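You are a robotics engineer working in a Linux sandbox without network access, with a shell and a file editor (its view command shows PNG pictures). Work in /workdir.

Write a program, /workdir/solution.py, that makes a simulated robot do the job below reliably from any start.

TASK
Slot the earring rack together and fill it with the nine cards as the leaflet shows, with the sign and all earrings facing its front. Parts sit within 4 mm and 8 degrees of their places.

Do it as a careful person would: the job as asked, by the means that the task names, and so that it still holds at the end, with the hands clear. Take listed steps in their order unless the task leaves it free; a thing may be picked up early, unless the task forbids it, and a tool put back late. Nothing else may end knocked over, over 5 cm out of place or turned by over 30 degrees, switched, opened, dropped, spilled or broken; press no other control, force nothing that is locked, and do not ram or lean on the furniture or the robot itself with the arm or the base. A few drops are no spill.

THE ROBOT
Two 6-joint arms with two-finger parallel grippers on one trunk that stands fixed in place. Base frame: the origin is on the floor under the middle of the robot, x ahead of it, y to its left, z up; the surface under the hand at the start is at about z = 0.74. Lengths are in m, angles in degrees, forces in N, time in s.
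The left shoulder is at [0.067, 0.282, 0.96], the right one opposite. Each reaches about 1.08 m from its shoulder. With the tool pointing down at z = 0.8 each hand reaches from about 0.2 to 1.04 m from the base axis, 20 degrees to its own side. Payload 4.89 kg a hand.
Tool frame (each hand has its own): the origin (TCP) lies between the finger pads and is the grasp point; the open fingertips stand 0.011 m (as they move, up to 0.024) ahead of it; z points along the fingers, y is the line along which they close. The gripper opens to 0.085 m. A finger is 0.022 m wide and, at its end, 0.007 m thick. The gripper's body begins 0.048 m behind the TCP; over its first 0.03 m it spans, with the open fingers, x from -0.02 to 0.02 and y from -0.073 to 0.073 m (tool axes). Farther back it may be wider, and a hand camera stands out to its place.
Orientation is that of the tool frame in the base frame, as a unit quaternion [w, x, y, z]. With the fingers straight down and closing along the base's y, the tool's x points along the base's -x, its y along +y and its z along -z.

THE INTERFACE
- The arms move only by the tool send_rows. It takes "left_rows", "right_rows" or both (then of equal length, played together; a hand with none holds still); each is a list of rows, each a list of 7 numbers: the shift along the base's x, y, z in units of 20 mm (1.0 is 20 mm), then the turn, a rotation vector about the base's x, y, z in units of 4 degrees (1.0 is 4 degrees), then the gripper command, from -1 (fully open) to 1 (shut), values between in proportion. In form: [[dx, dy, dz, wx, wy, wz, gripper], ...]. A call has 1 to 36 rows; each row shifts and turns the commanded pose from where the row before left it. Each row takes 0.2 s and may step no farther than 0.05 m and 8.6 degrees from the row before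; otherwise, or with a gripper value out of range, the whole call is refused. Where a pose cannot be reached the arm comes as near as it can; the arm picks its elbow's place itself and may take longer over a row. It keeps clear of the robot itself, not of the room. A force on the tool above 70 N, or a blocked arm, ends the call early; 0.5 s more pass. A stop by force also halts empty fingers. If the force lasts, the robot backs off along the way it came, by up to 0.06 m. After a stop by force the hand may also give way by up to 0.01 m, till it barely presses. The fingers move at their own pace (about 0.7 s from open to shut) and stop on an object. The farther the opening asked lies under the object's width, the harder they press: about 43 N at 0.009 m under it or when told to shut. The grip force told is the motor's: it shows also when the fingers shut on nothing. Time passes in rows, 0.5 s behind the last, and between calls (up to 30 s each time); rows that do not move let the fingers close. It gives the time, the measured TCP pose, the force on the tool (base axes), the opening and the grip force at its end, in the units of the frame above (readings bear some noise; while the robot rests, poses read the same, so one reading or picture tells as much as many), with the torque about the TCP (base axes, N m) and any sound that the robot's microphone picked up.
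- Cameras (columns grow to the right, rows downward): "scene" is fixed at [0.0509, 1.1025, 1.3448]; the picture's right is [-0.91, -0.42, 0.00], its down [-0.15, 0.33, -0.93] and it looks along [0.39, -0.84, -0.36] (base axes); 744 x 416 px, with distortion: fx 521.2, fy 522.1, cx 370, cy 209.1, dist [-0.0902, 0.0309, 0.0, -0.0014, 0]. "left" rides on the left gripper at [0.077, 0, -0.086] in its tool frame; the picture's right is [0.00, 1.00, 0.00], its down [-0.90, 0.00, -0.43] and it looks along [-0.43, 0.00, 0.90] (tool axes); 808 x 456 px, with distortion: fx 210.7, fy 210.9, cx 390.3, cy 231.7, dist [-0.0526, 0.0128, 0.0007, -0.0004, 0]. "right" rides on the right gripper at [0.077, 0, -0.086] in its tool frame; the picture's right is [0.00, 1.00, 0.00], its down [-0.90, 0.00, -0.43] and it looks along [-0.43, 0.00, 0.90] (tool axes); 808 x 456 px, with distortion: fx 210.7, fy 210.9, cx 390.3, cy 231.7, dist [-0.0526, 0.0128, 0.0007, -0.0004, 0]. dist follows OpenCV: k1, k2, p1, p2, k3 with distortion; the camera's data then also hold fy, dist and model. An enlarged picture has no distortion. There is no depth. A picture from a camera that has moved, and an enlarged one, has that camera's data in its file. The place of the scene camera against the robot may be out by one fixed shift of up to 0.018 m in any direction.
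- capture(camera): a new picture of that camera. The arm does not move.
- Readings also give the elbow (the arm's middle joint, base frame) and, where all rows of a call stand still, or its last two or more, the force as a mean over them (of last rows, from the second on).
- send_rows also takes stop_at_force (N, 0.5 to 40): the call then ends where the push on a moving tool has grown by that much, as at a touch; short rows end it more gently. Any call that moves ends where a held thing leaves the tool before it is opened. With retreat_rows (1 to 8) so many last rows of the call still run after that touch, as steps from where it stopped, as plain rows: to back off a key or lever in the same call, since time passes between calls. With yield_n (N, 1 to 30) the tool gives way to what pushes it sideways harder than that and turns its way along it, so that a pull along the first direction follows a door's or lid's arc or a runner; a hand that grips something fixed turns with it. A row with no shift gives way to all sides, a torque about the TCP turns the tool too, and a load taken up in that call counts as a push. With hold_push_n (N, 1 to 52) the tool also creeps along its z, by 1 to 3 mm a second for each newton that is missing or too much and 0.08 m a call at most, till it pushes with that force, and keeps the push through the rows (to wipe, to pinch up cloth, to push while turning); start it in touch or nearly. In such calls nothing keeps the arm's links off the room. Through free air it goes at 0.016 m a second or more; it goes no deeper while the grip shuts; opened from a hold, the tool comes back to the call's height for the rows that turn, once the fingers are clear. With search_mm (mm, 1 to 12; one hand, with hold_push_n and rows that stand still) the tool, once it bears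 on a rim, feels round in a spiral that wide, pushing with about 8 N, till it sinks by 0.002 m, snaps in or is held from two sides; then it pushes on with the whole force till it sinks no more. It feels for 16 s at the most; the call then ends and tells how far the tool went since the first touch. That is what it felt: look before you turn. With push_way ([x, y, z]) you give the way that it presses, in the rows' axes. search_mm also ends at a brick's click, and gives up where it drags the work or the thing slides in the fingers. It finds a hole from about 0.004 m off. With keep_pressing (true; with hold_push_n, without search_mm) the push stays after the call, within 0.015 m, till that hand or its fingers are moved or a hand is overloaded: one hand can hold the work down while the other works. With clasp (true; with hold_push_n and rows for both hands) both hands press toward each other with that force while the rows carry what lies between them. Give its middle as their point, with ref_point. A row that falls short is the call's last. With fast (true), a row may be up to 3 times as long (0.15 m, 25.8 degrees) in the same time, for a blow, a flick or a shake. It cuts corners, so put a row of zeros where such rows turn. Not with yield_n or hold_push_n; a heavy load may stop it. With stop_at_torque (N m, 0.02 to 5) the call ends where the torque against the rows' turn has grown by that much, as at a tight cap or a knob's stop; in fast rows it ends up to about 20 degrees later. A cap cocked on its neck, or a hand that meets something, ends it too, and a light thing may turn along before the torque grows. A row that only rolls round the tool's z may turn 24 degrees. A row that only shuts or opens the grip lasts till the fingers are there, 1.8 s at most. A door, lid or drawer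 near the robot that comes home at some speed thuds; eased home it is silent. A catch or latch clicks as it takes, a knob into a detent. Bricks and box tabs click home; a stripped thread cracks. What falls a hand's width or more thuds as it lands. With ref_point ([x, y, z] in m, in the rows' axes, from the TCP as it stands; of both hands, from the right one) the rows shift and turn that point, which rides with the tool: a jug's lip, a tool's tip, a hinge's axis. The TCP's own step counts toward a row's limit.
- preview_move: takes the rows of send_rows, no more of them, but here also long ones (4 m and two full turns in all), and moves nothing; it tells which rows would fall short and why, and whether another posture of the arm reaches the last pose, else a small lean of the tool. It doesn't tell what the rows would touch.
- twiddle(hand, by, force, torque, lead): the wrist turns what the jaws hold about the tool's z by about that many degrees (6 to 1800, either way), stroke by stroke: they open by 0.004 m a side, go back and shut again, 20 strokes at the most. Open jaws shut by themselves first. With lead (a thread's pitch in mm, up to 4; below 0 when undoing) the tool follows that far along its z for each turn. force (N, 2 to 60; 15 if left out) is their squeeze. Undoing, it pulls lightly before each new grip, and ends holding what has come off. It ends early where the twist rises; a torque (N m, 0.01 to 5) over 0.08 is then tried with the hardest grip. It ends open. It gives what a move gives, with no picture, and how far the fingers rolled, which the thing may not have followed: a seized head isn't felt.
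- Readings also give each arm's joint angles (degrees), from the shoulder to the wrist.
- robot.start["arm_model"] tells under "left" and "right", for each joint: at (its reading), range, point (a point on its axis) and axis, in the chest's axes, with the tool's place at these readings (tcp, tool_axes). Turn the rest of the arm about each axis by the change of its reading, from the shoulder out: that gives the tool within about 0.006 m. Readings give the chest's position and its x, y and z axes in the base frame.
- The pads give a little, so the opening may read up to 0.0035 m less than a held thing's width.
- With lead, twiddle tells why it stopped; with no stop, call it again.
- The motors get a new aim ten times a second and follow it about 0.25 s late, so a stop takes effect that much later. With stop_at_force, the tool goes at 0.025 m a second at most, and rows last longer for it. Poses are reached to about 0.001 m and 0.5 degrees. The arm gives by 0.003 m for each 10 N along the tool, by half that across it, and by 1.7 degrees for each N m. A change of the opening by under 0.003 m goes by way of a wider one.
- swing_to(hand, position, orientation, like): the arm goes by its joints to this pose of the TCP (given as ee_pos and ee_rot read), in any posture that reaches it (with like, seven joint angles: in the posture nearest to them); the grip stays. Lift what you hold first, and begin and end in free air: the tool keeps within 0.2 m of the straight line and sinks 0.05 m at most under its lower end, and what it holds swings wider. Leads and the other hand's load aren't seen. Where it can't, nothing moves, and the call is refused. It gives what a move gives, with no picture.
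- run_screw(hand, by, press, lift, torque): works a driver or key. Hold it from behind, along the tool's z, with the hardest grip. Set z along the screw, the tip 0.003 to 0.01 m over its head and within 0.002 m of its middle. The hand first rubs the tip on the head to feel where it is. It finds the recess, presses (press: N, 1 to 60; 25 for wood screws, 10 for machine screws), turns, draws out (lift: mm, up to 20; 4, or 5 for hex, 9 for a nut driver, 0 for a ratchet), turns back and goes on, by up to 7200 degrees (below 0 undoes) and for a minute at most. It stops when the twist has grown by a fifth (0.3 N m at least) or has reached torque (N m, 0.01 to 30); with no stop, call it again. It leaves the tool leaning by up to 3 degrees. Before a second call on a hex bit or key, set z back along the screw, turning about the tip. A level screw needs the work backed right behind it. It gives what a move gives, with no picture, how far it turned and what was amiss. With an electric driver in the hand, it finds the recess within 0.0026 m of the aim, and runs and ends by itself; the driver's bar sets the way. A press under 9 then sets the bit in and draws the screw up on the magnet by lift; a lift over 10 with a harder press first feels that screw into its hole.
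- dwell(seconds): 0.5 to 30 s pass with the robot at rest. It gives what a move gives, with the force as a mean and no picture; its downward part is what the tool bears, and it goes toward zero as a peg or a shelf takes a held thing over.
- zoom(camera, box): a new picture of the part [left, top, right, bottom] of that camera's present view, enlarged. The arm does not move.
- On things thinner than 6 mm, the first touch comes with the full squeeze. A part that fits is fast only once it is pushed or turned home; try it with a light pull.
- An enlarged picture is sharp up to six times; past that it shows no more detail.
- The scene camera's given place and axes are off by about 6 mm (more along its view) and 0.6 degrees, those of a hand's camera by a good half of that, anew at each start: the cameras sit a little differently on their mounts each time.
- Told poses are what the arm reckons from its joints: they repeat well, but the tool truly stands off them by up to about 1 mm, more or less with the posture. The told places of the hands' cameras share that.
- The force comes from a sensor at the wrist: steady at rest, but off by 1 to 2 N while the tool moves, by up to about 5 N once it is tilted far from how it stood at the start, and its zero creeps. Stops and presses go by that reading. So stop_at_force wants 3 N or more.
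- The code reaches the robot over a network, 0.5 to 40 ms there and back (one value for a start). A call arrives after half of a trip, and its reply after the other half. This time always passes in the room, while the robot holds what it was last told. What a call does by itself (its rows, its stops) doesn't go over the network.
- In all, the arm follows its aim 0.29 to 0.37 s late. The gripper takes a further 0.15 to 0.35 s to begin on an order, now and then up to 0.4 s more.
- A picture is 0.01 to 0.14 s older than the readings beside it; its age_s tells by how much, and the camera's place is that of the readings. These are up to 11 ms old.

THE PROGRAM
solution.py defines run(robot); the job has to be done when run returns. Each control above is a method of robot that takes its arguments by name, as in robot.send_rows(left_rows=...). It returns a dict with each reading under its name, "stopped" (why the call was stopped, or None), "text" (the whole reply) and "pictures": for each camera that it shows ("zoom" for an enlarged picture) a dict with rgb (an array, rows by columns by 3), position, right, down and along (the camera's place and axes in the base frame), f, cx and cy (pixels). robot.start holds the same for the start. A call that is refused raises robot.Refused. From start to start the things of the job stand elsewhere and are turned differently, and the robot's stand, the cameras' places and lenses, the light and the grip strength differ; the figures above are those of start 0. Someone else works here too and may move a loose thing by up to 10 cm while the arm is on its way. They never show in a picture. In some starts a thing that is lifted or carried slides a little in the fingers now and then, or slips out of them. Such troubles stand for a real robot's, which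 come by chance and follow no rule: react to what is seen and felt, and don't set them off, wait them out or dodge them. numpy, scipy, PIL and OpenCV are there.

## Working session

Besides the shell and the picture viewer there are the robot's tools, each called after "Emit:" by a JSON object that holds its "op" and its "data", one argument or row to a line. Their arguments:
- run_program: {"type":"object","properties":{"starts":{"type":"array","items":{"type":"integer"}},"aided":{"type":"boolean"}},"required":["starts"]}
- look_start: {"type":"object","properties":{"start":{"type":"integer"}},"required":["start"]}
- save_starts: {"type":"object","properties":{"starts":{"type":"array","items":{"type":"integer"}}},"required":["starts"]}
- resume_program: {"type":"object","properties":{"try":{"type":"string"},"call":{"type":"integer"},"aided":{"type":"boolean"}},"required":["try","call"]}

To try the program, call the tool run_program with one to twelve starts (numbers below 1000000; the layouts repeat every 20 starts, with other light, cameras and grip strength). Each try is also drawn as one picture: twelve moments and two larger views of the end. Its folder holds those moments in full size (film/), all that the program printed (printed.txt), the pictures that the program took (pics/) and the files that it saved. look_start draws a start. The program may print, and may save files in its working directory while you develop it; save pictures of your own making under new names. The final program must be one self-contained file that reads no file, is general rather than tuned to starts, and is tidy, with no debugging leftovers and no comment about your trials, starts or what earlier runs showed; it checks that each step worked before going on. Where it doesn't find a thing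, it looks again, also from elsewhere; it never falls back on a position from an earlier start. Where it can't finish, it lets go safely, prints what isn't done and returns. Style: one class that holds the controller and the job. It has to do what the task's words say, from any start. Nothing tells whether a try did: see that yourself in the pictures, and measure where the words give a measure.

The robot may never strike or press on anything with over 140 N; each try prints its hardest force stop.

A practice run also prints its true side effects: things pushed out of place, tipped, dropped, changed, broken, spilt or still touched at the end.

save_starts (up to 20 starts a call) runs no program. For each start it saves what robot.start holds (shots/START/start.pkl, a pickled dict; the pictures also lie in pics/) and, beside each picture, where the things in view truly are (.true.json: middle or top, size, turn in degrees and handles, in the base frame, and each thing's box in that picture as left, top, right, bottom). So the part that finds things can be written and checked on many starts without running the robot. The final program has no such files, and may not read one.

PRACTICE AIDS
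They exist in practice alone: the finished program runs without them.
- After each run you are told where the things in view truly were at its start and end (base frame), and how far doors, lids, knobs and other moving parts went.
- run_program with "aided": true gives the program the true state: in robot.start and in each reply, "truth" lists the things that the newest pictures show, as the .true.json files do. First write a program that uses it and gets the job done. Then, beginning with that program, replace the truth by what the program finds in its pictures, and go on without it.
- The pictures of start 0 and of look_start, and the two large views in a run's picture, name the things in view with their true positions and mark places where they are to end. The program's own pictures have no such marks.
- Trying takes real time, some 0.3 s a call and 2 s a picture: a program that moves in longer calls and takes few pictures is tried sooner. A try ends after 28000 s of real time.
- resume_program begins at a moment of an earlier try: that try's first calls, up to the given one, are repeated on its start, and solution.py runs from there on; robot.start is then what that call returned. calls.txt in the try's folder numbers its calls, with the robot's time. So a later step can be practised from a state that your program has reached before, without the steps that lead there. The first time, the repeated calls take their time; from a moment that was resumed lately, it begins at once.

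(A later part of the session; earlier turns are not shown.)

```bash
cd /workdir && cat src/p3_stock.py
```

```text
    # ------------------------------------------------------------------ what is on the table

    def add(self, kind, pose, host=None):
        """Enters a thing in the list. It is astray while its pose is unknown, and sure when it is known which way round it is."""
        thing = SimpleNamespace(kind=kind, name=kind, model=MODELS[kind], pose=pose, host=host,
                                grasp=None, held=None, origin=None, seat=None, astray=False, sure=True, trail=[])
        self.things.append(thing)
        return thing

    def group(self, thing):
        """A thing with all that stands in it."""
        return [thing, *(other for other in self.things if other.host is thing)]

    def group_model(self, thing):
        return joined([(member.model, inv(thing.pose) @ member.pose) for member in self.group(thing)])

    def shift_group(self, thing, pose):
        motion = pose @ inv(thing.pose)
        for member in self.group(thing):
            member.pose = motion @ member.pose

    def loads(self, view):
        """What the hands hold in this picture, as pairs of a model and its pose."""
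        return [(part.model, view.tools[hand] @ part.held) for hand, part in self.load.items() if part is not None]

    def refit(self, views, thing, spread, *searches, reach=0):
        """Brings the pose of a thing, and of all that stands in it, up to date; tells whether it was seen."""
        screens = self.obstacles(*self.group(thing)) + self.loads(views[0])
        fit = self.fit_warily(views, self.group_model(thing), thing.pose, spread, searches, screens, upright(thing.pose), reach)
        seen = fit.match > 0.45 and fit.samples > 4 * np.abs(fit.moved).max()
        if seen:
            self.shift_group(thing, fit.pose)
        return seen

    def namesakes(self, thing):
        """The other things of the same kind whose places are known."""
        return [other for other in self.things if other.kind == thing.kind and not other.astray
                and all(other is not some for some in (thing, *self.load.values()))]

    def spot(self, views, thing):
        """Searches pictures for a thing that has been moved; tells whether it was found."""
        centre, others = thing.pose[:3, 3], self.namesakes(thing)
        poses = self.search(views, thing, centre, 140, heading(thing.pose) + np.arange(-60, 61, 3), 1 + len(others))
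        poses = [pose for pose in poses if all(np.linalg.norm((pose - other.pose)[:3, 3]) > 20 for other in others)]
        if poses:
            self.shift_group(thing, min(poses, key=lambda pose: np.linalg.norm(pose[:3, 3] - centre)))
        return bool(poses)

    def survey(self, stations):
        """Pictures from well above the table, by each hand from its own side."""
        views = []
        for hand, side in SIDE.items():
            for x, y, yaw, tilt in stations:
                self.travel(hand, pointing(x, side * y, 1080, side * yaw, tilt))
                views.append(self.picture(hand))
            self.park(hand)
        return views

    @staticmethod
    def looking(target, yaw, tilt, distance):
        """The pose of a hand whose camera looks at a point from this side and this far."""
        pose = pointing(0, 0, 0, yaw, tilt)
        return shift(*(target - distance * (pose @ turn(y=-19))[:3, 2] - (pose @ CAMERA)[:3, 3])) @ pose

    def vantage(self, hand, target, yaw, tilt, distance):
        """Brings the hand's camera to look at a point from this side, or tells that it cannot."""
        for scale in (1.0, 1.15, 1.3, 1.5):
            goal = self.looking(target, yaw, tilt, scale * distance)
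            if self.reaches(hand, goal) and self.room(hand, [goal], self.outline(hand), self.scenery()) > 20:
                return self.make_way(hand, goal)
        return False

    def views_round(self, target, radius):
        """Pictures of a place from above and from all sides, by the nearer hand or else by the other."""
        views = []
        for hand in sorted(SIDE, key=lambda hand: -SIDE[hand] * target[1]):
            for yaw, tilt in ((0, 15), (-90, 15), (0, -19), (0, -50), (90, -50), (90, 15), (45, 15), (-45, 15)):
                if len(views) < 5 and self.vantage(hand, target, SIDE[hand] * yaw, tilt, 190 + radius):
                    views.append(self.picture(hand, target + radius * grid((-1, 1), (-1, 1), (-0.3, 0.3))))
        if not views:
            raise Setback("no hand can look at the place")
        self.catch_up(views)
        return views

    def catch_up(self, views):
        """Brings the poses of all that these pictures take in up to date, also of what has been knocked aside."""
        for thing in self.things:
            if thing.host is None and not thing.astray and thing.kind != "leaflet":
                seen = self.refit(views, thing, (3, 3, 0.7, 0.1, 0.1, 1.5), (5, 5, 0, 0, 0, 2), (16, 16, 0, 0, 0, 6))
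                sightings = sum(self.in_sight(view, thing.pose[None, :3, 3])[0] for view in views)
                if not seen and sightings > 2 and thing.origin is None:
                    self.spot(views, thing)

    def take_stock(self):
        """Finds everything on the table, looking from more places as long as something is missing."""
        views = self.survey([(540, 250, 0, 0), (780, 250, 0, 5), (650, 100, 90, 0)])
        for hand in SIDE:
            self.note_table([view for view in views if view.hand == hand])
        ahead = self.wall(views, [grid([x], range(0, 400, 10), [TABLE]) for x in range(930, 1300, 5)])[0]
        right = self.wall(views, [grid(range(350, 720, 10), [y], [TABLE]) for y in range(-545, -850, -5)])[1]
        self.corner = corner_shape(ahead, right)
        missing = {}
        for kind, (count, height, part, places) in STOCK.items():
            missing[kind] = [self.add(kind, shift(z=TABLE + height)) for _ in range(count)]
            for place in places:
                self.add(part, shift(z=TABLE + height) @ shift(*place), missing[kind][0])
        for stations in ([], [(430, 120, 0, 0), (660, 60, 0, 10)], [(620, 330, -60, 0), (760, 150, 50, 5)]):
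            views += self.survey(stations) if missing else []
            for kind, things in list(missing.items()):
                yaws = range(0, 360 if kind in ("panel holder", "leaflet") else 180, 3)
                poses = self.search(views, things[0], (700, -30), 520, yaws, len(things))
                if len(poses) == len(things):
                    for thing, pose in zip(missing.pop(kind), poses):
                        self.shift_group(thing, pose)
        if missing:
            raise Setback("not found: " + ", ".join(missing))
        self.base = self.things[0]
        for hand in SIDE:
            self.calibrate(hand)
        for thing in self.things:
            if thing.host is None and thing.kind not in ("base", "leaflet"):
                self.refit(views, thing, (6, 6, 0.3, 0.05, 0.05, 3), (9, 9, 0, 0, 0, 3), reach=30)
        self.read_sign()
        self.read_cards()

    def find_again(self, hand, thing):
        """Looks from above, and from more and more sides, for a thing that has been moved."""
        views, centre = [], thing.pose[:3, 3]
        for swing in (0, 60, -60, 120, -120):
            if self.vantage(hand, centre, swing - SIDE[hand] * 15, 0 if swing else 10, 400):
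                views.append(self.picture(hand, centre + rectangle(230, 230, 0)))
                if self.spot(views, thing):
                    return
        raise Setback("the %s was not found again" % thing.name)

    def locate(self, part, seats):
        """Finds a part that has gone astray: in its holder or a seat, round where it was lost, or anywhere on the table."""
        pivot, (holder, home) = shift(*middle(part.model)), part.origin
        lost, size = np.r_[(part.pose @ pivot)[:2, 3], TABLE + 35], np.linalg.norm(extent(part.model))
        quarters = sorted(grid((480, 800), (-300, 170), lost[2:]), key=lambda quarter: np.linalg.norm(quarter - lost))
        finds = []
        for centre, radius in [(lost, 75), (lost, 150), (lost, 260), *((quarter, 250) for quarter in quarters)]:
            views, screens = self.views_round(centre, radius + 0.7 * size), self.obstacles(part)
            rests = [holder.pose @ home] * (holder is not part) + [self.base.pose @ seat for seat in seats]
            found = [(score, self.fit(views, part.model, pose, (3, 3, 3, 4, 4, 4), None, screens, pose @ pivot))
                     for pose, score in self.hunt(views, part, centre, radius, [part.pose, *rests])]
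            found += [(0.35, self.fit(views, part.model, pose, (1, 1, 2, 3, 2, 1), None, screens, pose))
                      for pose in rests if self.facing(views, part, pose) > 0.3]
            for score, fit in found:
                known = any(np.linalg.norm(((fit.pose - other.pose) @ pivot)[:3, 3]) < 7 for other in self.namesakes(part))
                merit = score + fit.match * fit.samples / (fit.samples + 30)
                finds.append((merit if fit.match > 0.55 and not known else 0, fit, views))
            merit, fit, views = max(finds, key=lambda find: find[0])
            self.note("HUNT", part.name, [(round(float(a), 2), round(float(b.match), 2), (b.pose @ pivot)[:3, 3].round()) for a, b in sorted(found, key=lambda p: -p[0] - p[1].match)[:3]], merit)
            if merit > (0.88 if radius < 200 else 0.72):
                break
        else:
            raise Setback("the %s was not found again" % part.name)
        part.pose, part.astray = self.best_turn(views, part, fit.pose, part.pose, 0.002).pose, False
        self.settle(views, part)
        part.sure = part.pose[2, 2] > 0.97 and self.facing(views, part, part.pose) > 0.3
        at_home = holder is not part and np.linalg.norm((part.pose - holder.pose @ home)[:3, 3]) < 12
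        part.host = holder if at_home and part.sure else None
        self.note("LOCATE", part.name, (part.pose @ pivot)[:3, 3], "y", part.pose[:3, 1], "z", part.pose[:3, 2], part.sure, part.host is not None)

    def settle(self, views, part):
        """Makes the pose of a part that lies flat on the table or on a holder exactly level."""
        pivot = shift(*middle(part.model))
        up = max(part.pose[:3, :3].T * np.sign(part.pose[2, :3])[:, None], key=lambda axis: axis[2])
        level = shift(*(part.pose @ pivot)[:3, 3]) @ turn(*np.degrees(np.cross(up, [0, 0, 1])))
        level = level @ shift(*-(part.pose @ pivot)[:3, 3]) @ part.pose
        height = min(carry(level, corners(part.model))[:, 2].min() - TABLE - np.array([0, 16]), key=abs)
        if up[2] > np.cos(np.radians(min(6, 150 / extent(part.model).max()))) and abs(height) < 3.5:
            part.pose = shift(z=-height) @ level
            self.refit(views, part, (3, 3, 0.01, 0.01, 0.01, 3), None)

    def front_first(self, views, pose):
        """The base's pose, turned so that its brass plate lies at the front."""
        strip = grid(range(-24, 25, 4), [-72], [12])
        plain = np.median(self.colours_at(views, carry(pose, strip + [0, 40, 0])), axis=0)
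        poses = [pose, pose @ turn(z=180)]
        contrasts = [np.linalg.norm((self.colours_at(views, carry(p, np.r_[strip - [0, 2, 0], strip + [0, 2, 0]])) - plain)
                                    * [1, 3, 1], axis=1).mean() for p in poses]
        return poses[int(np.argmax(contrasts))]

    def calibrate(self, hand):
        """Finds how the hand's camera sits on its mount, from pictures of the base taken from several sides."""
        for _ in range(3):
            views = []
            for yaw, tilt in ((0, 0), (0, -25), (90, -25), (90, 5), (-90, 5), (-90, -25), (0, 25), (45, 10), (-45, 10)):
                if len(views) < 6 and self.vantage(hand, self.base.pose[:3, 3], SIDE[hand] * yaw, tilt, 320):
                    views.append(self.picture(hand, carry(self.base.pose, corners(BASE)), 12))
            agreeing = [self.solve_mount(hand, views, search) for search in ((18, 18, 14, 0, 0, 0), (9, 9, 9, 0, 0, 0), None)]
            if agreeing[-1] >= max(len(views) - 1, 4):
                self.base.pose = self.front_first(views, self.base.pose)
                return
            self.find_again(hand, self.base)
        raise Setback("the camera of the %s hand could not be calibrated" % hand)

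    def solve_mount(self, hand, views, search):
        """Sets the camera's mount and the base's pose so that these pictures agree; tells how many of them do."""
        sightings = []
        for view in views:
            fit = self.fit([view], BASE, self.base.pose, (8, 8, 8, 1, 1, 3), search, self.obstacles(self.base))
            scatter = 4 * np.linalg.inv(fit.information + 1e-3 * np.eye(6)) + np.diag([0.4] * 3 + [0.04] * 3) ** 2
            if fit.match > 0.5:
                sightings.append((view.told, inv(self.eye(view)) @ fit.pose, np.linalg.cholesky(np.linalg.inv(scatter)).T))

        def base_at(x):
            return shift(x[6], x[7], TABLE + 6 + x[8]) @ turn(z=x[9])

        def residuals(x):
            misses = [weight @ to_six(inv(told @ to_pose(x[:6]) @ seen) @ base_at(x)) for told, seen, weight in sightings]
            return np.concatenate([x[:3] / 5, x[3:6] / 0.35, x[8:9], *misses])

        if len(sightings) < 3:
            return 0
        start = np.r_[to_six(self.mount[hand]), self.base.pose[:2, 3], 0, heading(self.base.pose)]
        solution = least_squares(residuals, start, loss="soft_l1", f_scale=1.5)
        self.mount[hand], self.base.pose = to_pose(solution.x[:6]), base_at(solution.x)
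        return int(np.sum(np.abs(solution.fun[7:]).reshape(-1, 6).max(axis=1) < 4))

    def face_view(self, thing, tilt, distance):
        """A picture of a holder with its parts from the side nearer to the robot, which becomes its front."""
        if thing.pose[:2, 1] @ thing.pose[:2, 3] < 0:
            for member in self.group(thing):
                member.pose = member.pose @ turn(z=180)
        for swing in (0, 20, -20):
            for hand in sorted(SIDE, key=lambda hand: -SIDE[hand] * thing.pose[1, 3]):
                if self.vantage(hand, thing.pose[:3, 3] + [0, 0, 30], heading(thing.pose) + 90 + swing, tilt, distance):
                    view = self.picture(hand, carry(thing.pose, corners(self.group_model(thing))))
                    if self.refit([view], thing, (4, 4, 0.3, 0.05, 0.05, 2), (6, 6, 0, 0, 0, 3)):
                        return view
                    self.find_again(hand, thing)
                    break
        raise Setback("the %s could not be seen" % thing.name)

    def read_sign(self):
        """Tells the sign's green front from its plain back."""
        sign = next(thing for thing in self.things if thing.kind == "sign")
        view = self.face_view(sign.host, 25, 260)
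        if self.facing([view], sign, sign.pose) < 0:
            sign.pose = sign.pose @ turn(z=180)

    def read_cards(self):
        """Tells the cards' colours, and on which side their earrings hang."""
        cards = [thing for thing in self.things if thing.kind == "card"]
        view = self.face_view(cards[0].host, 14, 240)
        plain = []
        for card in cards:
            top = self.colours_at([view], carry(card.pose, grid(range(-18, 19, 3), [-1], (52, 55, 58))))
            plain.append(np.median(top, axis=0))
            drops = self.colours_at([view], carry(card.pose, grid((-11, -10, -9, 9, 10, 11), [-4], range(24, 32))))
            if np.percentile(np.linalg.norm((drops - plain[-1]) * [1, 2, 0], axis=1), 70) < 0.4:
                card.pose = card.pose @ turn(z=180)
            card.pose = card.pose @ SAG
        self.refit([view], cards[0].host, (3, 3, 0.3, 0.05, 0.05, 1), (3, 3, 0, 0, 0, 0))
        order = sorted(range(9), key=lambda k: plain[k][2] + plain[k][0])
        order[3:] = sorted(order[3:], key=lambda k: plain[k][0])
        for rank, k in enumerate(order):
            cards[k].name = ("black", "white", "brown")[rank // 3] + " card"
```

```bash
cd /workdir && cat src/p1_motion.py
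```

```text
class RackBuilder:
    """Drives both arms: finds the parts, carries each to its place and checks that it sits there."""

    def __init__(self, robot):
        self.robot = robot
        self.now = robot.start
        self.lens = {hand: robot.start["pictures"][hand] for hand in SIDE}
        self.bias = {hand: np.zeros(3) for hand in SIDE}
        self.mount = {hand: np.eye(4) for hand in SIDE}
        self.lag = {hand: np.zeros(6) for hand in SIDE}
        self.jaws = {hand: OPEN for hand in SIDE}
        self.load = {hand: None for hand in SIDE}
        self.table_colour = {}
        self.corner = corner_shape(930, -560)
        self.lot = np.random.default_rng(0)
        self.things = []
        self.failed = []
        self.base = None
        for hand in SIDE:
            self.note_camera(hand, self.lens[hand])
        self.aim = {hand: self.tool(hand) for hand in SIDE}

    # ------------------------------------------------------------------ arms

    def tool(self, hand):
        """The measured pose of a hand, on the same footing as the told poses of its camera."""
        w, x, y, z = self.now[hand + "_ee_rot"]
        pose = shift(*(1000 * np.array(self.now[hand + "_ee_pos"]) + self.bias[hand]))
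        pose[:3, :3] = Rotation.from_quat([x, y, z, w]).as_matrix()
        return pose

    def opening(self, hand):
        return 1000 * self.now[hand + "_gripper_width"]

    @staticmethod
    def posture(hand, position, direction):
        """How the arm stands for a tool that points along direction: its wrist's joints, from the shoulder."""
        centre = position - 242 * direction - SHOULDER[hand]
        azimuth = np.arctan2(centre[1], centre[0]) + SIDE[hand] * np.arcsin(134 / max(np.hypot(*centre[:2]), 135))
        outward = np.array([np.cos(azimuth), np.sin(azimuth), 0])
        inward = SIDE[hand] * np.array([outward[1], -outward[0], 0])
        axis = SIDE[hand] * np.cross(inward, direction)
        centre = centre - 134 * inward
        joint = centre - 100 * unit(axis)
        return SimpleNamespace(centre=centre, joint=joint, axis=axis, inward=inward, span=np.linalg.norm(joint))

    def arm_shape(self, hand, pose):
        """Boxes round the links of the arm whose hand is at this pose."""
        arm = self.posture(hand, pose[:3, 3], pose[:3, 2])
        along = (UPPER_ARM ** 2 - FOREARM ** 2 + arm.span ** 2) / (2 * arm.span)
        aside = SIDE[hand] * np.cross(arm.inward, unit(arm.joint)) * np.sqrt(max(UPPER_ARM ** 2 - along ** 2, 0))
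        elbow = along * unit(arm.joint) + aside
        starts = np.array([np.zeros(3), elbow, elbow, arm.joint, arm.joint])
        ends = np.array([elbow, elbow + unit(arm.joint - elbow), arm.joint, arm.joint + [0, 0, 1], arm.centre])
        offsets, widths, radii = np.array([(138, 62, 62), (38, 100, 62), (7, 50, 50), (38, 96, 48), (134, 48, 50)]).T
        ways, across = unit(ends - starts), np.tile(arm.inward, (5, 1))
        return SimpleNamespace(edges=np.zeros((0, 4, 3)), axes=np.stack([ways, across, np.cross(ways, across)], axis=1),
                               centres=SHOULDER[hand] + (starts + ends) / 2 + offsets[:, None] * across,
                               halves=np.c_[np.linalg.norm(ends - starts, axis=1) / 2 + radii, widths, radii])

    def roll(self, hand, pose):
        """The angle of the last joint at this pose."""
        axis = self.posture(hand, pose[:3, 3], pose[:3, 2]).axis
        return np.degrees(np.arctan2(axis @ pose[:3, 1], -axis @ pose[:3, 0]))

    def reaches(self, hand, pose, stretch=803):
        """Whether the arm gets to this pose, away from the limits of its length and its wrist."""
        arm = self.posture(hand, pose[:3, 3], pose[:3, 2])
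        return 190 < arm.span < stretch and np.linalg.norm(arm.axis) > 0.4 and abs(self.roll(hand, pose)) < 168

    def between(self, hand, start, end, speed):
        """Poses a row apart on a straight way that starts and ends gently and keeps the last joint in range."""
        rolls = self.roll(hand, start), self.roll(hand, end)

        def at(share):
            position = start[:3, 3] + share * (end[:3, 3] - start[:3, 3])
            z = unit(start[:3, 2] + share * (end[:3, 2] - start[:3, 2]))
            x = -unit(self.posture(hand, position, z).axis)
            pose = shift(*position)
            pose[:3, :3] = np.c_[x, np.cross(z, x), z]
            return pose @ turn(z=rolls[0] + share * (rolls[1] - rolls[0]))

        coarse = [at(share) for share in np.linspace(0, 1, 13)]
        angle = 12 * max(np.linalg.norm(to_six(inv(a) @ b)[3:]) for a, b in zip(coarse, coarse[1:]))
        count = int(np.ceil(1.5 * max(np.linalg.norm(end[:3, 3] - start[:3, 3]) / speed, angle / 8, 0.1)))
        return [at(share * share * (3 - 2 * share)) for share in np.arange(1, count + 1) / count]

    def play(self, hand, poses, **options):
        """Sends the hand through these poses; tells whether it went all the way."""
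        grip = float(np.clip(1 - 2 * self.jaws[hand] / OPEN, -1, 1))
        for first in range(0, len(poses), 36):
            rows = []
            for pose in poses[first:first + 36]:
                last, self.aim[hand] = self.aim[hand], pose
                rows.append([*((pose - last)[:3, 3] / 20).tolist(), *(to_six(pose @ inv(last))[3:] / 4).tolist(), grip])
            self.now = self.robot.send_rows(**{hand + "_rows": rows}, **options)
            miss = to_six(inv(self.aim[hand]) @ self.tool(hand))
            halted = self.now["stopped"] or (first + 36 >= len(poses) and np.abs(miss).max() > 7)
            if halted:
                self.aim[hand], self.lag[hand] = self.tool(hand), np.zeros(6)
            self.check_loads()
            if halted:
                return False
        self.lag[hand] += (1.0 if len(poses) > 12 else 0.5) * (miss - self.lag[hand])
        return True

    def holds(self, hand, grasp, leeway):
        """Whether the fingers are kept apart by what they have shut on, and hardly by more than its width."""
        return grasp.shut + 0.35 * (grasp.width - grasp.shut) < self.opening(hand) < 1.1 * grasp.width + leeway

    def check_loads(self):
        """Notices a part that has left the fingers or got wedged between them."""
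        for hand, part in self.load.items():
            if part is not None and not self.holds(hand, part.grasp, 1.8):
                part.pose, part.astray, self.load[hand] = self.tool(hand) @ part.held, True, None
                self.set_jaws(hand, part.grasp.opening)
                raise Setback("the %s slipped out of the fingers" % part.name)

    def move(self, hand, *stations, speed=45.0, rest=2, **options):
        """Moves straight from station to station (speed in mm a row); tells whether it went all the way."""
        poses = []
        for station in stations:
            poses += self.between(hand, poses[-1] if poses else self.aim[hand], station, speed)
        return self.play(hand, poses + poses[-1:] * rest, **options)

    def follow(self, hand, poses, **options):
        """Like play, for a way on which nothing should stop the hand."""
        if not self.play(hand, poses, **options):
            raise Setback("the %s hand was held up" % hand)

    def go(self, hand, goal, speed=45.0):
        self.follow(hand, self.between(hand, self.aim[hand], goal, speed))

    def set_jaws(self, hand, opening):
        self.jaws[hand] = opening
        self.play(hand, [self.aim[hand]])

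    def corrected(self, hand, goal):
        """The aim that brings the measured pose to goal, as far as their difference has lasted over the last moves."""
        return goal @ to_pose(-self.lag[hand])

    # ------------------------------------------------------------------ free ways

    def obstacles(self, *ignored):
        """All that stands on the table, as pairs of a model and its pose."""
        return [(thing.model, thing.pose) for thing in self.things
                if all(thing is not other for other in (*ignored, *self.load.values()))]

    def scenery(self, *ignored):
        """One model of the table, the walls and all that stands there."""
        return joined([(self.corner, shift()), *self.obstacles(*ignored)])

    def outline(self, hand):
        """The hand with what it holds."""
        part = self.load[hand]
        if part is None:
            return hand_shape(self.jaws[hand])
        return joined([(hand_shape(part.grasp.width), shift()), (part.model, part.held)])

    def swept(self, hand, poses, outline):
        """An arm and its hand's outline at all these poses."""
        return joined([(outline, pose) for pose in poses] + [(self.arm_shape(hand, pose), shift()) for pose in poses])

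    def room(self, hand, poses, outline, scenery):
        """The least clearance of an arm over these poses; none at all where it cannot follow them."""
        if not all(self.reaches(hand, pose, 816) for pose in poses):
            return -np.inf
        return gap(self.swept(hand, poses, outline), scenery)

    def keep_out(self, hand, pose=None):
        """The space round an arm, as it stands or with its hand at pose, that the other one leaves free."""
        pose = self.aim[hand] if pose is None else pose
        space = self.swept(hand, [pose, shift(z=-45) @ pose], self.outline(hand))
        space.halves += 12
        return space

    def climb(self, hand, pose, outline, scenery):
        """Poses a row apart that lead up from pose, drawing in where the arm gets short or the room tight."""
        margin = min(self.room(hand, [pose], outline, scenery) - 0.3, 6)
        inward = np.degrees(np.arctan2(*(SHOULDER[hand] - pose[:3, 3])[1::-1]))
        steps = [np.array([0, 0, 15])] + [carry(turn(z=inward + swing), step) for step in ([6, 0, 15], [13, 0, 12], [18, 0, 4])
                                          for swing in (0, 35, -35, 70, -70)]
        poses = [pose]
        while poses[-1][2, 3] < 1190:
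            stretch = max(self.posture(hand, poses[-1][:3, 3], pose[:3, 2]).span, 803)
            trials = ([shift(*(share * step)) @ poses[-1] for share in (0.5, 1)] for step in steps)
            way = next((way for way in trials if self.reaches(hand, way[1], stretch)
                        and self.room(hand, way, outline, scenery) > margin), None)
            if way is None:
                break
            poses.append(way[1])
        return poses

    def route(self, hand, start, goal, outline, scenery):
        """Poses a row apart along the lowest free way up, across and down again; None if there is none."""
        ascents = [self.climb(hand, pose, outline, scenery) for pose in (start, goal)]
        for margin, height in itertools.product((18, 7), np.arange(min(start[2, 3], goal[2, 3]), 1220, 30)):
            up, down = (poses[:1 + sum(pose[2, 3] < height for pose in poses)] for poses in ascents)
            if self.room(hand, [up[-1], *self.between(hand, up[-1], down[-1], 24)], outline, scenery) > margin:
                return up + self.between(hand, up[-1], down[-1], 2.5 * margin) + down[::-1] + [goal]
        return None

    def accessible(self, hand, goal, outline):
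        """Whether a hand can come to goal while the other one is parked."""
        other = self.keep_out(OTHER[hand], self.parking(OTHER[hand]))
        return (self.room(hand, [goal], outline, other) > 20
                and self.route(hand, self.parking(hand), goal, outline, joined([(self.scenery(), shift()), (other, shift())])))

    def pass_by(self, hand, goal):
        """Takes a hand to goal by a free way past the other arm, feeling along where it is tight; tells whether there is one."""
        if np.allclose(self.aim[hand], goal):
            return True
        outline, other = self.outline(hand), self.keep_out(OTHER[hand])
        if self.room(hand, [goal], outline, other) < 20:
            return False
        scenery = joined([(self.scenery(), shift()), (other, shift())])
        poses = self.route(hand, self.aim[hand], goal, outline, scenery) or []
        for tight, stretch in itertools.groupby(poses, lambda pose: self.room(hand, [pose], outline, scenery) < 7):
            self.follow(hand, list(stretch), **{"stop_at_force": 10} if tight else {})
        return bool(poses)

    def make_way(self, hand, goal):
        """Takes a hand to goal, if need be after the arms have withdrawn; tells whether there is a way."""
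        for idle in (OTHER[hand], hand, OTHER[hand]):
            if self.pass_by(hand, goal):
                return True
            self.pass_by(idle, self.parking(idle))
        return self.pass_by(hand, goal)

    def travel(self, hand, goal):
        if not self.make_way(hand, goal):
            raise Setback("the %s hand has no free way" % hand)

    @staticmethod
    def parking(hand):
        return pointing(350, 350 * SIDE[hand], 1100)

    def park(self, hand):
        self.travel(hand, self.parking(hand))

    # ------------------------------------------------------------------ cameras

    @staticmethod
    def camera_pose(picture):
        pose = shift(*(1000 * np.asarray(picture["position"])))
        axes = np.c_[picture["right"], picture["down"], picture["along"]]
        pose[:3, :3] = Rotation.from_matrix(axes).as_matrix()
        return pose

    def note_camera(self, hand, picture):
        """Learns by how much a hand's told pose differs from the one that its camera's told pose implies."""
        self.bias[hand] += (self.camera_pose(picture) @ inv(CAMERA) - self.tool(hand))[:3, 3]

    def picture(self, hand, points=None, margin=8):
        """An enlarged picture of the hand's camera that takes in these points, or all that the hand leaves free."""
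        lens = self.lens[hand]
        height, width = lens["rgb"].shape[:2]
        low, high = np.array([0.11 * width, 0]), np.array([0.86 * width, 0.75 * height])
        if points is not None:
            seen = carry(inv(self.tool(hand) @ CAMERA @ self.mount[hand]), points)
            seen[:, 2] = np.maximum(seen[:, 2], 0.3 * np.linalg.norm(seen[:, :2], axis=1) + 1)
            matrix = np.array([[lens["f"], 0, lens["cx"]], [0, lens["fy"], lens["cy"]], [0, 0, 1]])
            pixels = cv2.projectPoints(seen, np.zeros(3), np.zeros(3), matrix, lens["dist"])[0][:, 0]
            low = np.clip(pixels.min(axis=0) - margin, 0, [width - 20, height - 20])
            high = np.clip(pixels.max(axis=0) + margin, low + 20, [width, height])
        size = np.array([width, height]) * max(*((high - low) / [width, height]), 1 / 6)
        low = np.clip((low + high - size) / 2, 0, [width, height] - size)
        zoomed = self.robot.zoom(camera=hand, box=[int(v) for v in (*low, *(low + size))])["pictures"]["zoom"]
        self.note_camera(hand, zoomed)
        return self.prepared(hand, zoomed, {side: (self.tool(side), self.opening(side)) for side in SIDE})

    def prepared(self, hand, picture, hands):
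        """A view: a picture with its slopes, its colours, its camera's pose and the hands that may hide things in it."""
        smooth = cv2.GaussianBlur(np.sqrt(picture["rgb"].astype(np.float32) + 8), (0, 0), 0.8)
        slopes = [cv2.Sobel(smooth, cv2.CV_32F, *order, scale=0.125) for order in ((1, 0), (0, 1))]
        red, green, blue = np.log(cv2.GaussianBlur(picture["rgb"].astype(np.float32), (0, 0), 0.7) + 6).transpose(2, 0, 1)
        told = self.camera_pose(picture)
        outlines = joined([(hand_shape(opening, side != hand), tool) for side, (tool, opening) in hands.items()]
                          + [(self.arm_shape(OTHER[hand], hands[OTHER[hand]][0]), shift())])
        outlines.halves += [0.7, 0, 1.5]
        return SimpleNamespace(hand=hand, rgb=picture["rgb"], slopes=slopes, f=picture["f"], told=told, hands=outlines,
                               tools={side: tool for side, (tool, _) in hands.items()},
                               colours=np.dstack([red - blue, green - (red + blue) / 2, green]),
                               centre=np.array([picture["cx"], picture["cy"]]),
                               grain=max(float(np.median(np.linalg.norm(slopes[0], axis=2))), 0.015))

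    def eye(self, view):
        """The calibrated pose of a view's camera."""
        return view.told @ self.mount[view.hand]

    def project(self, view, points):
        """Pixels and depths of points."""
        seen = carry(inv(self.eye(view)), points)
        return view.centre + view.f * seen[..., :2] / np.maximum(seen[..., 2:], 1.0), seen[..., 2]

    def free_run(self, view, points, screens):
        """The share of the way from the camera to each point at which a hand or a screen (model, pose) is met."""
        eye, boxes = self.eye(view)[:3, 3], joined([(view.hands, shift()), *screens])
        eyes = np.einsum("bkl,bl->bk", boxes.axes, eye - boxes.centres)
        rays = ((points - eye) @ boxes.axes.reshape(-1, 3).T).reshape(-1, len(eyes), 3) + 1e-9
        first, second = (0.1 - boxes.halves - eyes) / rays, (boxes.halves - 0.1 - eyes) / rays
        enter, leave = np.minimum(first, second).max(axis=2), np.maximum(first, second).min(axis=2)
        return np.where((enter < leave) & (leave > 0), enter, np.inf).min(axis=1)

    def in_sight(self, view, points, screens=()):
        """Which points lie in the picture with neither a hand nor one of the screens before them."""
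        pixels, depths = self.project(view, points)
        clear = (depths > 20) & np.all((pixels > 4) & (pixels < np.array(view.rgb.shape[1::-1]) - 5), axis=1)
        clear[clear] = self.free_run(view, points[clear], screens) >= 1
        return clear

    def depth_image(self, view, screens):
        """For each pixel, the depth of the nearest hand or screen."""
        height, width = view.rgb.shape[:2]
        pixels = np.dstack(np.meshgrid(np.arange(2, width, 4), np.arange(2, height, 4)))
        rays = np.dstack([(pixels - view.centre) / view.f, np.ones(pixels.shape[:2])])
        depths = np.float32([self.free_run(view, carry(self.eye(view), row), screens) for row in rays])
        return cv2.resize(depths, (width, height), interpolation=cv2.INTER_NEAREST)

    # ------------------------------------------------------------------ fitting models to pictures

    def edge_samples(self, view, model, pose, frame, screens, span):
        """Along the visible edges: the edge strength across each, and how a move of frame shifts it (pixels)."""
        ends = carry(pose, model.edges[:, :2])
        eye = self.eye(view)[:3, 3]
        facing = np.einsum("ikj,ij->ik", model.edges[:, 2:] @ pose[:3, :3].T, unit(eye - ends.mean(axis=1)))
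        ends = ends[facing.max(axis=1) > 0.02]
        ways = ends[:, 1] - ends[:, 0]
        rays = ends.mean(axis=1) - eye
        lengths = view.f * np.linalg.norm(np.cross(ways, unit(rays)), axis=1) / np.linalg.norm(rays, axis=1)
        counts = np.where(lengths < 5, 0, np.clip(np.sqrt(lengths * 0.9), 1, 60)).astype(int)
        edge = np.repeat(np.arange(len(ends)), counts)
        shares = (np.arange(len(edge)) - np.repeat(np.cumsum(counts) - counts, counts) + 1) / (counts[edge] + 1)
        points = ends[edge, 0] + shares[:, None] * ways[edge]
        clear = self.in_sight(view, points, [(model, pose), *screens])
        points, ways = points[clear], unit(ways[edge[clear]])
        if not len(points):
            return np.zeros((0, 2 * span + 1)), np.zeros((0, 6))
        pixels = self.project(view, points)[0]
        along = unit(self.project(view, points + 0.1 * ways)[0] - pixels)
        across = along[:, ::-1] * [-1, 1]
        moves = [*frame[:3, :3].T, *(np.radians(np.cross(axis, points - frame[:3, 3])) for axis in frame[:3, :3].T)]
        rates = np.stack([np.sum((self.project(view, points + 0.01 * move)[0] - pixels) * across, axis=1) / 0.01
                          for move in moves], axis=1)
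        line = pixels[:, None] + np.arange(-span, span + 1)[:, None] * across[:, None]
        slope_u, slope_v = (sum(cv2.remap(slope, (line + k * along[:, None]).astype(np.float32), None, cv2.INTER_LINEAR)
                                for k in (-2, 0, 2)) / 3 for slope in view.slopes)
        normal, tangent = (np.linalg.norm(slope_u * way[:, 0, None, None] + slope_v * way[:, 1, None, None], axis=2)
                           for way in (across, along))
        return np.maximum(normal - 0.7 * tangent, 0) / view.grain, rates

    def sweep(self, views, model, pose, frame, screens, ranges):
        """The move of frame, within these ranges of its six freedoms, that lays the model best on the pictures' edges."""
        free = np.flatnonzero(ranges)
        ranges = np.asarray(ranges, float)[free]
        trials = np.array(list(itertools.product(np.linspace(-1, 1, {1: 61, 2: 41}.get(len(free), 25)), repeat=len(free))))
        scores = np.zeros(len(trials))
        for view in views:
            rates = self.edge_samples(view, model, pose, frame, screens, 1)[1][:, free] * ranges
            if not len(rates):
                continue
            widest = np.abs(rates).sum(axis=1)
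            span = int(min(widest.max(), 250)) + 2
            strength = self.edge_samples(view, model, pose, frame, screens, span)[0]
            blur = max(float(np.median(widest)) / 30, 0.7)
            peak = cv2.dilate(strength, np.ones((1, 2 * int(blur) + 1))) >= cv2.dilate(strength, np.ones((1, 2 * int(blur) + 3)))
            evidence = cv2.dilate(strength / (strength + 5), np.ones((1, 2 * int(blur) + 1))) * peak
            evidence = cv2.GaussianBlur(evidence, (2 * int(3 * blur) + 1, 1), blur).astype(np.float32)
            for chunk in range(0, len(rates), 200):
                places = np.clip(np.rint(rates[chunk:chunk + 200] @ trials.T).astype(int) + span, 0, 2 * span)
                scores += np.take_along_axis(evidence[chunk:chunk + 200], places, axis=1).sum(axis=0)
        best = np.zeros(6)
        best[free] = trials[np.argmax(scores * (1 - 0.01 * np.sum(trials ** 2, axis=1)))] * ranges
        return best

    def fit(self, views, model, pose, spread, search=None, screens=(), frame=None):
        """Fits a model to pictures. Spread and search are in the six freedoms of frame (by default the model's)."""
        frame = pose if frame is None else frame
        local, moved = inv(frame) @ pose, np.zeros(6)
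        if search is not None:
            for share in (1.0, 0.2):
                moved += self.sweep(views, model, frame @ to_pose(moved) @ local, frame @ to_pose(moved), screens,
                                    share * np.array(search))
        prior = 1 / np.square(spread)
        for window in (2.5, 2.0, 1.5, 1.2, 1.0, 1.0):
            now = frame @ to_pose(moved)
            samples = [self.edge_samples(view, model, now @ local, now, screens, 7) for view in views]
            strength, rates = (np.concatenate(column) for column in zip(*samples))
            inner, offsets = strength[:, 1:-1], np.arange(-6, 7)
            peaks = (inner > strength[:, :-2]) & (inner >= strength[:, 2:]) & (inner > 2)
            merit = peaks * inner / (inner + 5) * np.exp(-0.5 * (offsets / (1.5 * window)) ** 2)
            rows, best = np.arange(len(merit)), merit.argmax(axis=1)
            before, top, after = (strength[rows, best + k] for k in range(3))
            gaps = offsets[best] + 0.5 * (after - before) / np.maximum(2 * top - before - after, 1e-6)
            trust = peaks[rows, best] * top / (top + 5)
            step = np.zeros(6)
            for _ in range(4):
                weights = trust / (1 + ((gaps - rates @ step) / (0.6 * window)) ** 2) ** 2 / 0.7 ** 2
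                information = rates.T @ (weights[:, None] * rates)
                step = np.linalg.solve(information + np.diag(prior), rates.T @ (weights * gaps) - prior * moved)
            moved = to_six(to_pose(moved) @ to_pose(step))
        matched = (trust > 0.35) & (np.abs(gaps - rates @ step) < 1.3)
        return SimpleNamespace(pose=frame @ to_pose(moved) @ local, moved=moved, information=information,
                               match=matched.sum() / max(len(matched), 12), samples=len(matched))

    def fit_warily(self, views, model, pose, spread, searches, screens, frame, reach=0):
        """Like fit with the first of these searches, but it takes what a later one finds if that is clearly better.

        The last ones go, within reach, along the frame's x: the way in which a part's long edges tell nothing.
        """
        def attempt(search, slide=0):
            slid = frame @ shift(slide)
            fit = self.fit(views, model, slid @ inv(frame) @ pose, spread, search, screens, slid)
            fit.moved[0] += slide
            return fit

        best = attempt(searches[0])
        slides = [((13, spread[1], 0, 0, 0, 0), side * slide) for slide in np.arange(18, reach, 20) for side in (1, -1)]
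        for tries in [[(search, 0)] for search in searches[1:]] + [slides]:
            if best.match < 0.88:
                best = max([best, *itertools.starmap(attempt, tries)], key=lambda fit: fit.match + 0.07 * (fit is best))
        return best
```

```bash
cd /workdir && sed -n 218,310p src/p4_job.py; cat src/dbg.py; cat tools/fin.py; cat stress.sh final.sh
```

```text
            descent = [shift(z=height) @ path[0] for height in (45, 30, 15, 0)]
            coming, pushing = (gap(joined([(shut, pose) for pose in poses]), lying) for poses in (descent, path))
            if coming < 1.5 or pushing > -1:
                continue
            for hand in sorted(SIDE, key=lambda hand: self.strain(hand, start)):
                if (self.room(hand, path + [shift(z=45) @ pose for pose in path], shut, scenery) > 2.5
                        and self.accessible(hand, descent[0], shut)):
                    return hand, start, step
        raise Setback("no hand gets at the %s" % part.name)

    def nudge(self, part):
        """Pushes a part towards free table with the shut fingertips."""
        hand, start, step = self.plan_push(part)
        self.note("NUDGE", hand, carry(start, [0, 0, 24]), step, "z", start[:3, 2], "y", start[:3, 1])
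        self.jaws[hand], self.failed = 0, []
        part.trail.append(carry(part.pose, middle(part.model)))
        self.travel(hand, shift(z=46.5) @ start)
        start, part.astray = self.corrected(hand, start), True
        self.move(hand, start, speed=7, rest=0, stop_at_force=4)
        if self.tool(hand)[2, 3] < start[2, 3] + 3:
            down = self.aim[hand]
            self.move(hand, shift(*step) @ down, speed=8, rest=0, stop_at_force=5)
            part.pose = shift(*(self.aim[hand] - down)[:3, 3]) @ part.pose
        self.go(hand, shift(*(-3 * unit(step) + [0, 0, 45])) @ self.aim[hand], speed=15)

    # ------------------------------------------------------------------ from one hand to the other

    def meet(self, hand, stations, opening, stand_off):
        """Brings the idle hand before one of these poses in the frame of the other's load; tells which, if any."""
        part, other, count = self.load[hand], OTHER[hand], 30000
        tools = np.tile(np.eye(4), (count, 1, 1))
        tools[:, :3, :3] = Rotation.from_quat(self.lot.normal(size=(count, 4))).as_matrix()
        tools[:, :3, 3] = self.lot.uniform((400, -250, 860), (720, 250, 1100), (count, 3))
        chosen = self.lot.integers(len(stations), size=count)
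        seconds = tools @ part.held @ np.array([pose for _, pose in stations])[chosen]
        costs = (np.array([cost for cost, _ in stations])[chosen] / 2 + tools[:, 2, 3] / 100
                 + 3 * (np.linalg.norm(tools[:, :2, 3] - self.base.pose[:2, 3], axis=1) < 170))
        for side, poses in ((hand, tools), (other, seconds)):
            costs += 8 * (1 + poses[:, 2, 2]) ** 2 + 3 * SIDE[side] * poses[:, 1, 2] - poses[:, 0, 2]
        scenery, self.jaws[other] = self.scenery(), opening

        def roomy(k):
            ways = {side: [poses[k], poses[k] @ shift(z=-stand_off)] for side, poses in ((hand, tools), (other, seconds))}
            return (all(self.reaches(side, pose) for side in SIDE for pose in ways[side])
                    and all(self.room(side, ways[side], self.outline(side), scenery) > 25 for side in SIDE)
                    and all(self.room(side, ways[side], shape([], []), self.swept(rest, ways[rest], self.outline(rest))) > 25
                            for side, rest in OTHER.items()))

        order = sorted(np.argsort(costs)[:1500],
                       key=lambda k: costs[k] + self.strain(hand, tools[k]) + self.strain(other, seconds[k]))
        for k in itertools.islice(filter(roomy, order), 4):
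            if self.make_way(hand, tools[k]) and self.pass_by(other, seconds[k] @ shift(z=-stand_off)):
                return chosen[k]
        return None

    def examine(self, hand):
        """Shows the held part to the other hand's camera, to see how it sits in the fingers and which way round."""
        part, other = self.load[hand], OTHER[hand]
        pivot, size = shift(*middle(part.model)), np.linalg.norm(extent(part.model))
        centre = (part.held @ pivot)[:3, 3]
        sights = [(abs(slant) / 15, inv(part.held) @ shift(*centre) @ turn(x=-90 * side + slant))
                  for side in (1, -1) if side * part.held[1, 1] < 0.5 for slant in (-25, 0, 25)]
        stations = [(cost, frame @ self.looking(np.zeros(3), yaw, -19, 210 + size)) for cost, frame in sights
                    if abs(frame[1, 2]) >= KINDS[part.kind].glance for yaw in range(0, 360, 30)]
        if self.meet(hand, stations, self.jaws[other], 0) is None:
            raise Setback("the %s could not be shown to the other hand" % part.name)
        tool = self.tool(hand)
        views = [self.picture(side, carry(tool, centre + grid(*[(-size, size)] * 3))) for side in (other, hand)]
        fit = self.fit_warily(views, part.model, tool @ part.held, (4, 1, 5, 1.5, 6, 1.5),
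                              (None, (5, 0, 8, 0, 8, 0), (12, 0, 18, 0, 25, 0)), self.obstacles(), tool @ shift(z=18), size)
        self.note("EXAMINE", part.name, round(fit.match, 2), fit.moved)
        fit = self.best_turn(views, part, fit.pose, fit.pose, 0.03)
        if fit.match < 0.5:
            raise Setback("the %s was not made out in the fingers" % part.name)
        part.held = inv(tool) @ fit.pose
        part.sure = self.facing(views, part, fit.pose) > 0.3
        if not part.sure:
            raise Setback("the front of the %s was not seen" % part.name)

    def hand_over(self, hand, seats):
        """Passes the held part to the other hand, if possible in a grasp that can put it into one of these seats."""
        part, other = self.load[hand], OTHER[hand]
        kind, giver = KINDS[part.kind], joined([(hand_shape(part.grasp.width + RELEASE), inv(part.held))])
        free = [grasp for grasp in kind.grasps + kind.pinches if not grasp.shut
                and gap(joined([(hand_shape(grasp.opening), grasp.pose @ shift(z=-length)) for length in (0, 30)]), giver) > 2]
        handy = [grasp for grasp in kind.grasps if any(grasp is some for some in free)
                 and any(self.fits_seat(other, part, grasp.pose, grasp.width, seat) for seat in seats)]
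        for options in filter(None, (handy, free)):
            stations = [(grasp.cost + self.distrust(other, grasp), grasp.pose) for grasp in options]
            k = self.meet(hand, stations, options[0].opening, STAND_OFF)
            if k is not None:
                break
        else:


import pickle as _pk, time as _tm, traceback as _tb, inspect as _in
np.set_printoptions(precision=2, suppress=True, linewidth=200)
class Dbg(RackBuilder):
    count = 0
    def __init__(self, robot):
        self.log = open('log.txt', 'w'); self.t0 = _tm.time(); self.calls = 0; self.depth = 0; self.fits = []
        super().__init__(robot)
    def note(self, *a):
        print(f'[{self.calls} t{self.now["time"]:.0f} r{_tm.time()-self.t0:.0f}]', *a, file=self.log, flush=True)
    def prepared(self, hand, picture, opening):
        view = super().prepared(hand, picture, opening)
        self.count += 1; self.calls += 1
        view.id = self.count
        pic = dict(picture); pic['rgb'] = cv2.imencode('.jpg', picture['rgb'], [1, 97, cv2.IMWRITE_JPEG_SAMPLING_FACTOR, cv2.IMWRITE_JPEG_SAMPLING_FACTOR_444])[1]
        _pk.dump((hand, pic, opening, dict(self.mount), self.state()), open(f'v{self.count:03d}.pkl', 'wb'))
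        return view
    def state(self):
        ix = lambda t: next((i for i, o in enumerate(self.things) if o is t), None)
        return dict(things=[{**{k: v for k, v in vars(t).items() if k not in ('model', 'host', 'grasp')}, 'grasp': t.grasp and dict(vars(t.grasp)), 'host': ix(t.host), 'origin': t.origin and (ix(t.origin[0]), t.origin[1])} for t in self.things],
                    load={h: ix(p) for h, p in self.load.items()}, table=self.table_colour, walls=(self.corner.centres[1, 0] - self.corner.halves[1, 0], self.corner.centres[2, 1] + self.corner.halves[2, 1]), truth=self.now.get('truth'))
    def fit(self, views, model, pose, spread, search=None, screens=(), frame=None):
        f = super().fit(views, model, pose, spread, search, screens, frame)
        who = _in.stack(0)[1].function
        self.note('  fit', who, 'v', [v.id for v in views][:3], f'm{f.match:.2f}', 'moved', f.moved)
        self.fits.append((who, [v.id for v in views], model, pose, f.pose, list(screens), spread, search, frame))
        return f
    def play(self, hand, poses, **options):
        self.calls += (len(poses) + 35) // 36; ok = None; had = any(p is not None for p in self.load.values())
        try:
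            ok = super().play(hand, poses, **options)
        finally:
            n = self.now
            if not ok or options or had or len(poses) == 1:
                self.note('  play', hand[0], len(poses), options or '', 'err', to_six(inv(poses[-1]) @ self.tool(hand)), 'F', np.array(n[hand + '_ft_force']), 'T', np.array(n[hand + '_wrist_torque']), f'w{self.opening("left"):.1f}/{self.opening("right"):.1f}', n['stopped'] or '')
            self.watch_truth()
            for line in n['text'].split('\n'):
                if any(k in line.lower() for k in ('sound', 'heard', 'thud', 'click', 'short', 'slid', 'slip')): self.note('  TEXT', line[:300])
        return ok
    known = None
    def watch_truth(self):
        T = self.now.get('truth')
        if not T: return
        if self.known is None: self.known = []
        for t in T:
            c = np.array(t['centre']) * 1000
            if not any(k in t['name'] for k in ('rack', 'panel', 'rail', 'card', 'sign')): continue
            held = [h for h, p in self.load.items() if p is not None and p.kind in t['name'] and np.linalg.norm(carry(self.tool(h) @ p.held, corners(p.model).max(0) * [0, 0, .5]) - c) < 15]
            if held:
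                h = held[0]; p = self.load[h]
                self.note('    held', carry(inv(self.tool(h) @ p.held), c) - corners(p.model).max(0) * [0, 0, .5], t['tilt'])
                continue
            if not any(n == t['name'] and np.linalg.norm(c - k) < 4 for n, k in self.known):
                if self.things: self.note('  TRUTH', t['name'], c, t['yaw'], t['tilt'])
                self.known.append((t['name'], c))
    def calibrate(self, hand):
        super().calibrate(hand); self.note('CAL', hand, to_six(self.mount[hand]), to_six(self.base.pose))
    def pick(self, hand, part, grasp):
        self.note('PICK', part.name, part.pose[:3, 3], hand, 'tip', (grasp.pose @ shift(z=24))[:3, 3], 'z', grasp.pose[:3, 2], 'w', grasp.width, 'world z', (part.pose @ grasp.pose)[:3, 2])
        super().pick(hand, part, grasp)
    def tip_up(self, card, t):
        self.note('TIP_UP', t.hand, t.side, card.pose[:3, 3]); super().tip_up(card, t)
    def take_seat(self, part, seat):
        self.note('SEATED', part.name, seat[:3, 3]); super().take_seat(part, seat)
    def fill(self, name, seats):
        self.steps = 0
        try: super().fill(name, seats)
        except Setback as e:
            self.note('GAVE UP', name, e); print('GAVE UP', name, e, 'call', self.calls); raise
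    def assemble(self):
        try: super().assemble()
        except Exception:
            self.note(_tb.format_exc()); raise
    steps = 0
    def advance(self, name, seats):
        self.steps += 1
        if CAP and self.steps > CAP: raise Setback('capped')
        return super().advance(name, seats)
    dice = None
    def follow(self, hand, poses, **options):
        part = self.load[hand]
        if self.dice is None: self.dice = np.random.default_rng(int(1e5 * abs(self.robot.start['left_ee_pos'][1])) + SEED)
        if part is not None and len(poses) > 14 and _in.stack(0)[4].function == 'place' and not hasattr(part, 'dropped'):
            part.dropped = True
            if self.dice.uniform() < DROP.get(part.kind, 0):
                steps = np.cumsum([np.linalg.norm((a - b)[:3, 3]) + 3 for a, b in zip(poses, poses[1:])])
                k = int(np.searchsorted(steps, self.dice.uniform(*DROP_AT) * steps[-1]))
                self.note('FORCED DROP', part.name, poses[k][:3, 3])
                send, self.load[hand] = self.robot.send_rows, None
                class R:
                    n = 0
                    def send_rows(r, **o):
                        for row in o[hand + '_rows']:
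                            r.n += 1
                            if r.n >= k: row[6] = 1 - 2 * (part.grasp.width + 9) / OPEN
                        return send(**o)
                robot, self.robot = self.robot, R()
                self.play(hand, poses[:k + 3]); self.robot = robot
                self.load[hand] = part; self.play(hand, [self.aim[hand]] * 4)
                poses = poses[k + 3:]
        super().follow(hand, poses, **options)


DROP, DROP_AT, SEED, CAP = {}, (0.05, 0.95), 0, 20
def run(robot):
    b = Dbg(robot)
    finish(b, b.run)


def finish(b, job):
    try:
        job()
    except Exception:
        print(_tb.format_exc()[-200:]); b.note(_tb.format_exc())
        try:
            for h in SIDE: b.play(h, [b.aim[h]] * 4); b.picture(h)
        except Exception: pass
    _pk.dump([(w, i, dict(vars(m)), p, q, [(dict(vars(a)), c) for a, c in s], sp, se, fr) for w, i, m, p, q, s, sp, se, fr in b.fits], open('fits.pkl', 'wb'))
    print('t', b.now['time'], 'pics', b.count, 'real', round(_tm.time() - b.t0))
# offline access to runs of the final build (no logs)
exec(open('/workdir/tools/off.py').read())
def zooms(run):
    calls=[int(l.split()[0]) for l in open(f'/workdir/runs/{run}/calls.txt') if 'zoom' in l]
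    return dict(zip(calls,sorted(glob.glob(f'/workdir/runs/{run}/pics/*_zoom.png'))))
def pic(run,call):
    f=zooms(run)[call]; p=json.load(open(f[:-4]+'.json')); p['rgb']=cv2.imread(f)[:,:,::-1].copy(); return p
def view(b,run,call,hand,opening=17):
    p=pic(run,call); v=b.prepared(hand,p,{hand:(b.camera_pose(p)@inv(CAMERA),opening),OTHER[hand]:(b.parking(OTHER[hand]),40)}); v.id=call; return v
def rebuild(run):
    n=int(run.split('start')[1]); b=builder(n); b.note=lambda *a:print('   ',*a); Z=list(zooms(run))
    views=[view(b,run,c,'left' if k<3 else 'right',85) for k,c in enumerate(Z[:6])]
    for hand in SIDE: b.note_table([v for v in views if v.hand==hand])
    missing={}
    for kind,(count,height,part,places) in STOCK.items():
        missing[kind]=[b.add(kind,shift(z=TABLE+height)) for _ in range(count)]
        for place in places: b.add(part,shift(z=TABLE+height)@shift(*place),missing[kind][0])
    for kind,things in missing.items():
        poses=b.search(views,things[0],(700,-30),520,range(0,360 if kind in ('panel holder','leaflet') else 180,3),len(things))
        for t,p in zip(things,poses): b.shift_group(t,p)
    ahead = b.wall(views, [grid([x], range(0, 400, 10), [TABLE]) for x in range(930, 1300, 5)])[0]
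    right = b.wall(views, [grid(range(350, 720, 10), [y], [TABLE]) for y in range(-545, -850, -5)])[1]
    b.corner=corner_shape(ahead,right); b.base=b.things[0]
    for hand,cs in (('left',Z[6:12]),('right',Z[12:18])):
        vs=[view(b,run,c,hand,85) for c in cs]
        print(hand,[b.solve_mount(hand,vs,s) for s in ((18,18,14,0,0,0),(9,9,9,0,0,0),None)],to_six(b.mount[hand]))
    b.base.pose=b.front_first(vs,b.base.pose); print(to_six(b.base.pose))
    pickle.dump((b.things,b.mount,b.table_colour,b.corner),open(f'/workdir/runs/{run}/state.pkl','wb'))
def reload(run):
    b=builder(int(run.split('start')[1])); b.note=lambda *a:print('   ',*a)
    b.things,b.mount,b.table_colour,b.corner=pickle.load(open(f'/workdir/runs/{run}/state.pkl','rb')); b.base=b.things[0]
    for t in b.things: t.model=MODELS[t.kind]
    return b
cd /workdir; cat src/p*.py src/dbg.py > solution.py; echo "DROP, DROP_AT, SEED, CAP = $1, (0.05, 0.95), $2, 24" >> solution.py; python -m py_compile solution.py && echo built
python3 - <<'P'
import glob,re
s=''.join(open(f).read().rstrip('\n')+'\n'+('\n\n' if 'p0' in f or 'p4' in f else '\n') for f in sorted(glob.glob('/workdir/src/p*.py')))
s=re.sub(r'(?m)^ *self\.note\(.*\n','',s)
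s+='def run(robot):\n    RackBuilder(robot).run()\n'
compile(s,'solution.py','exec'); open('/workdir/solution.py','w').write(s); print('final', s.count('\n'), 'lines')
P
```

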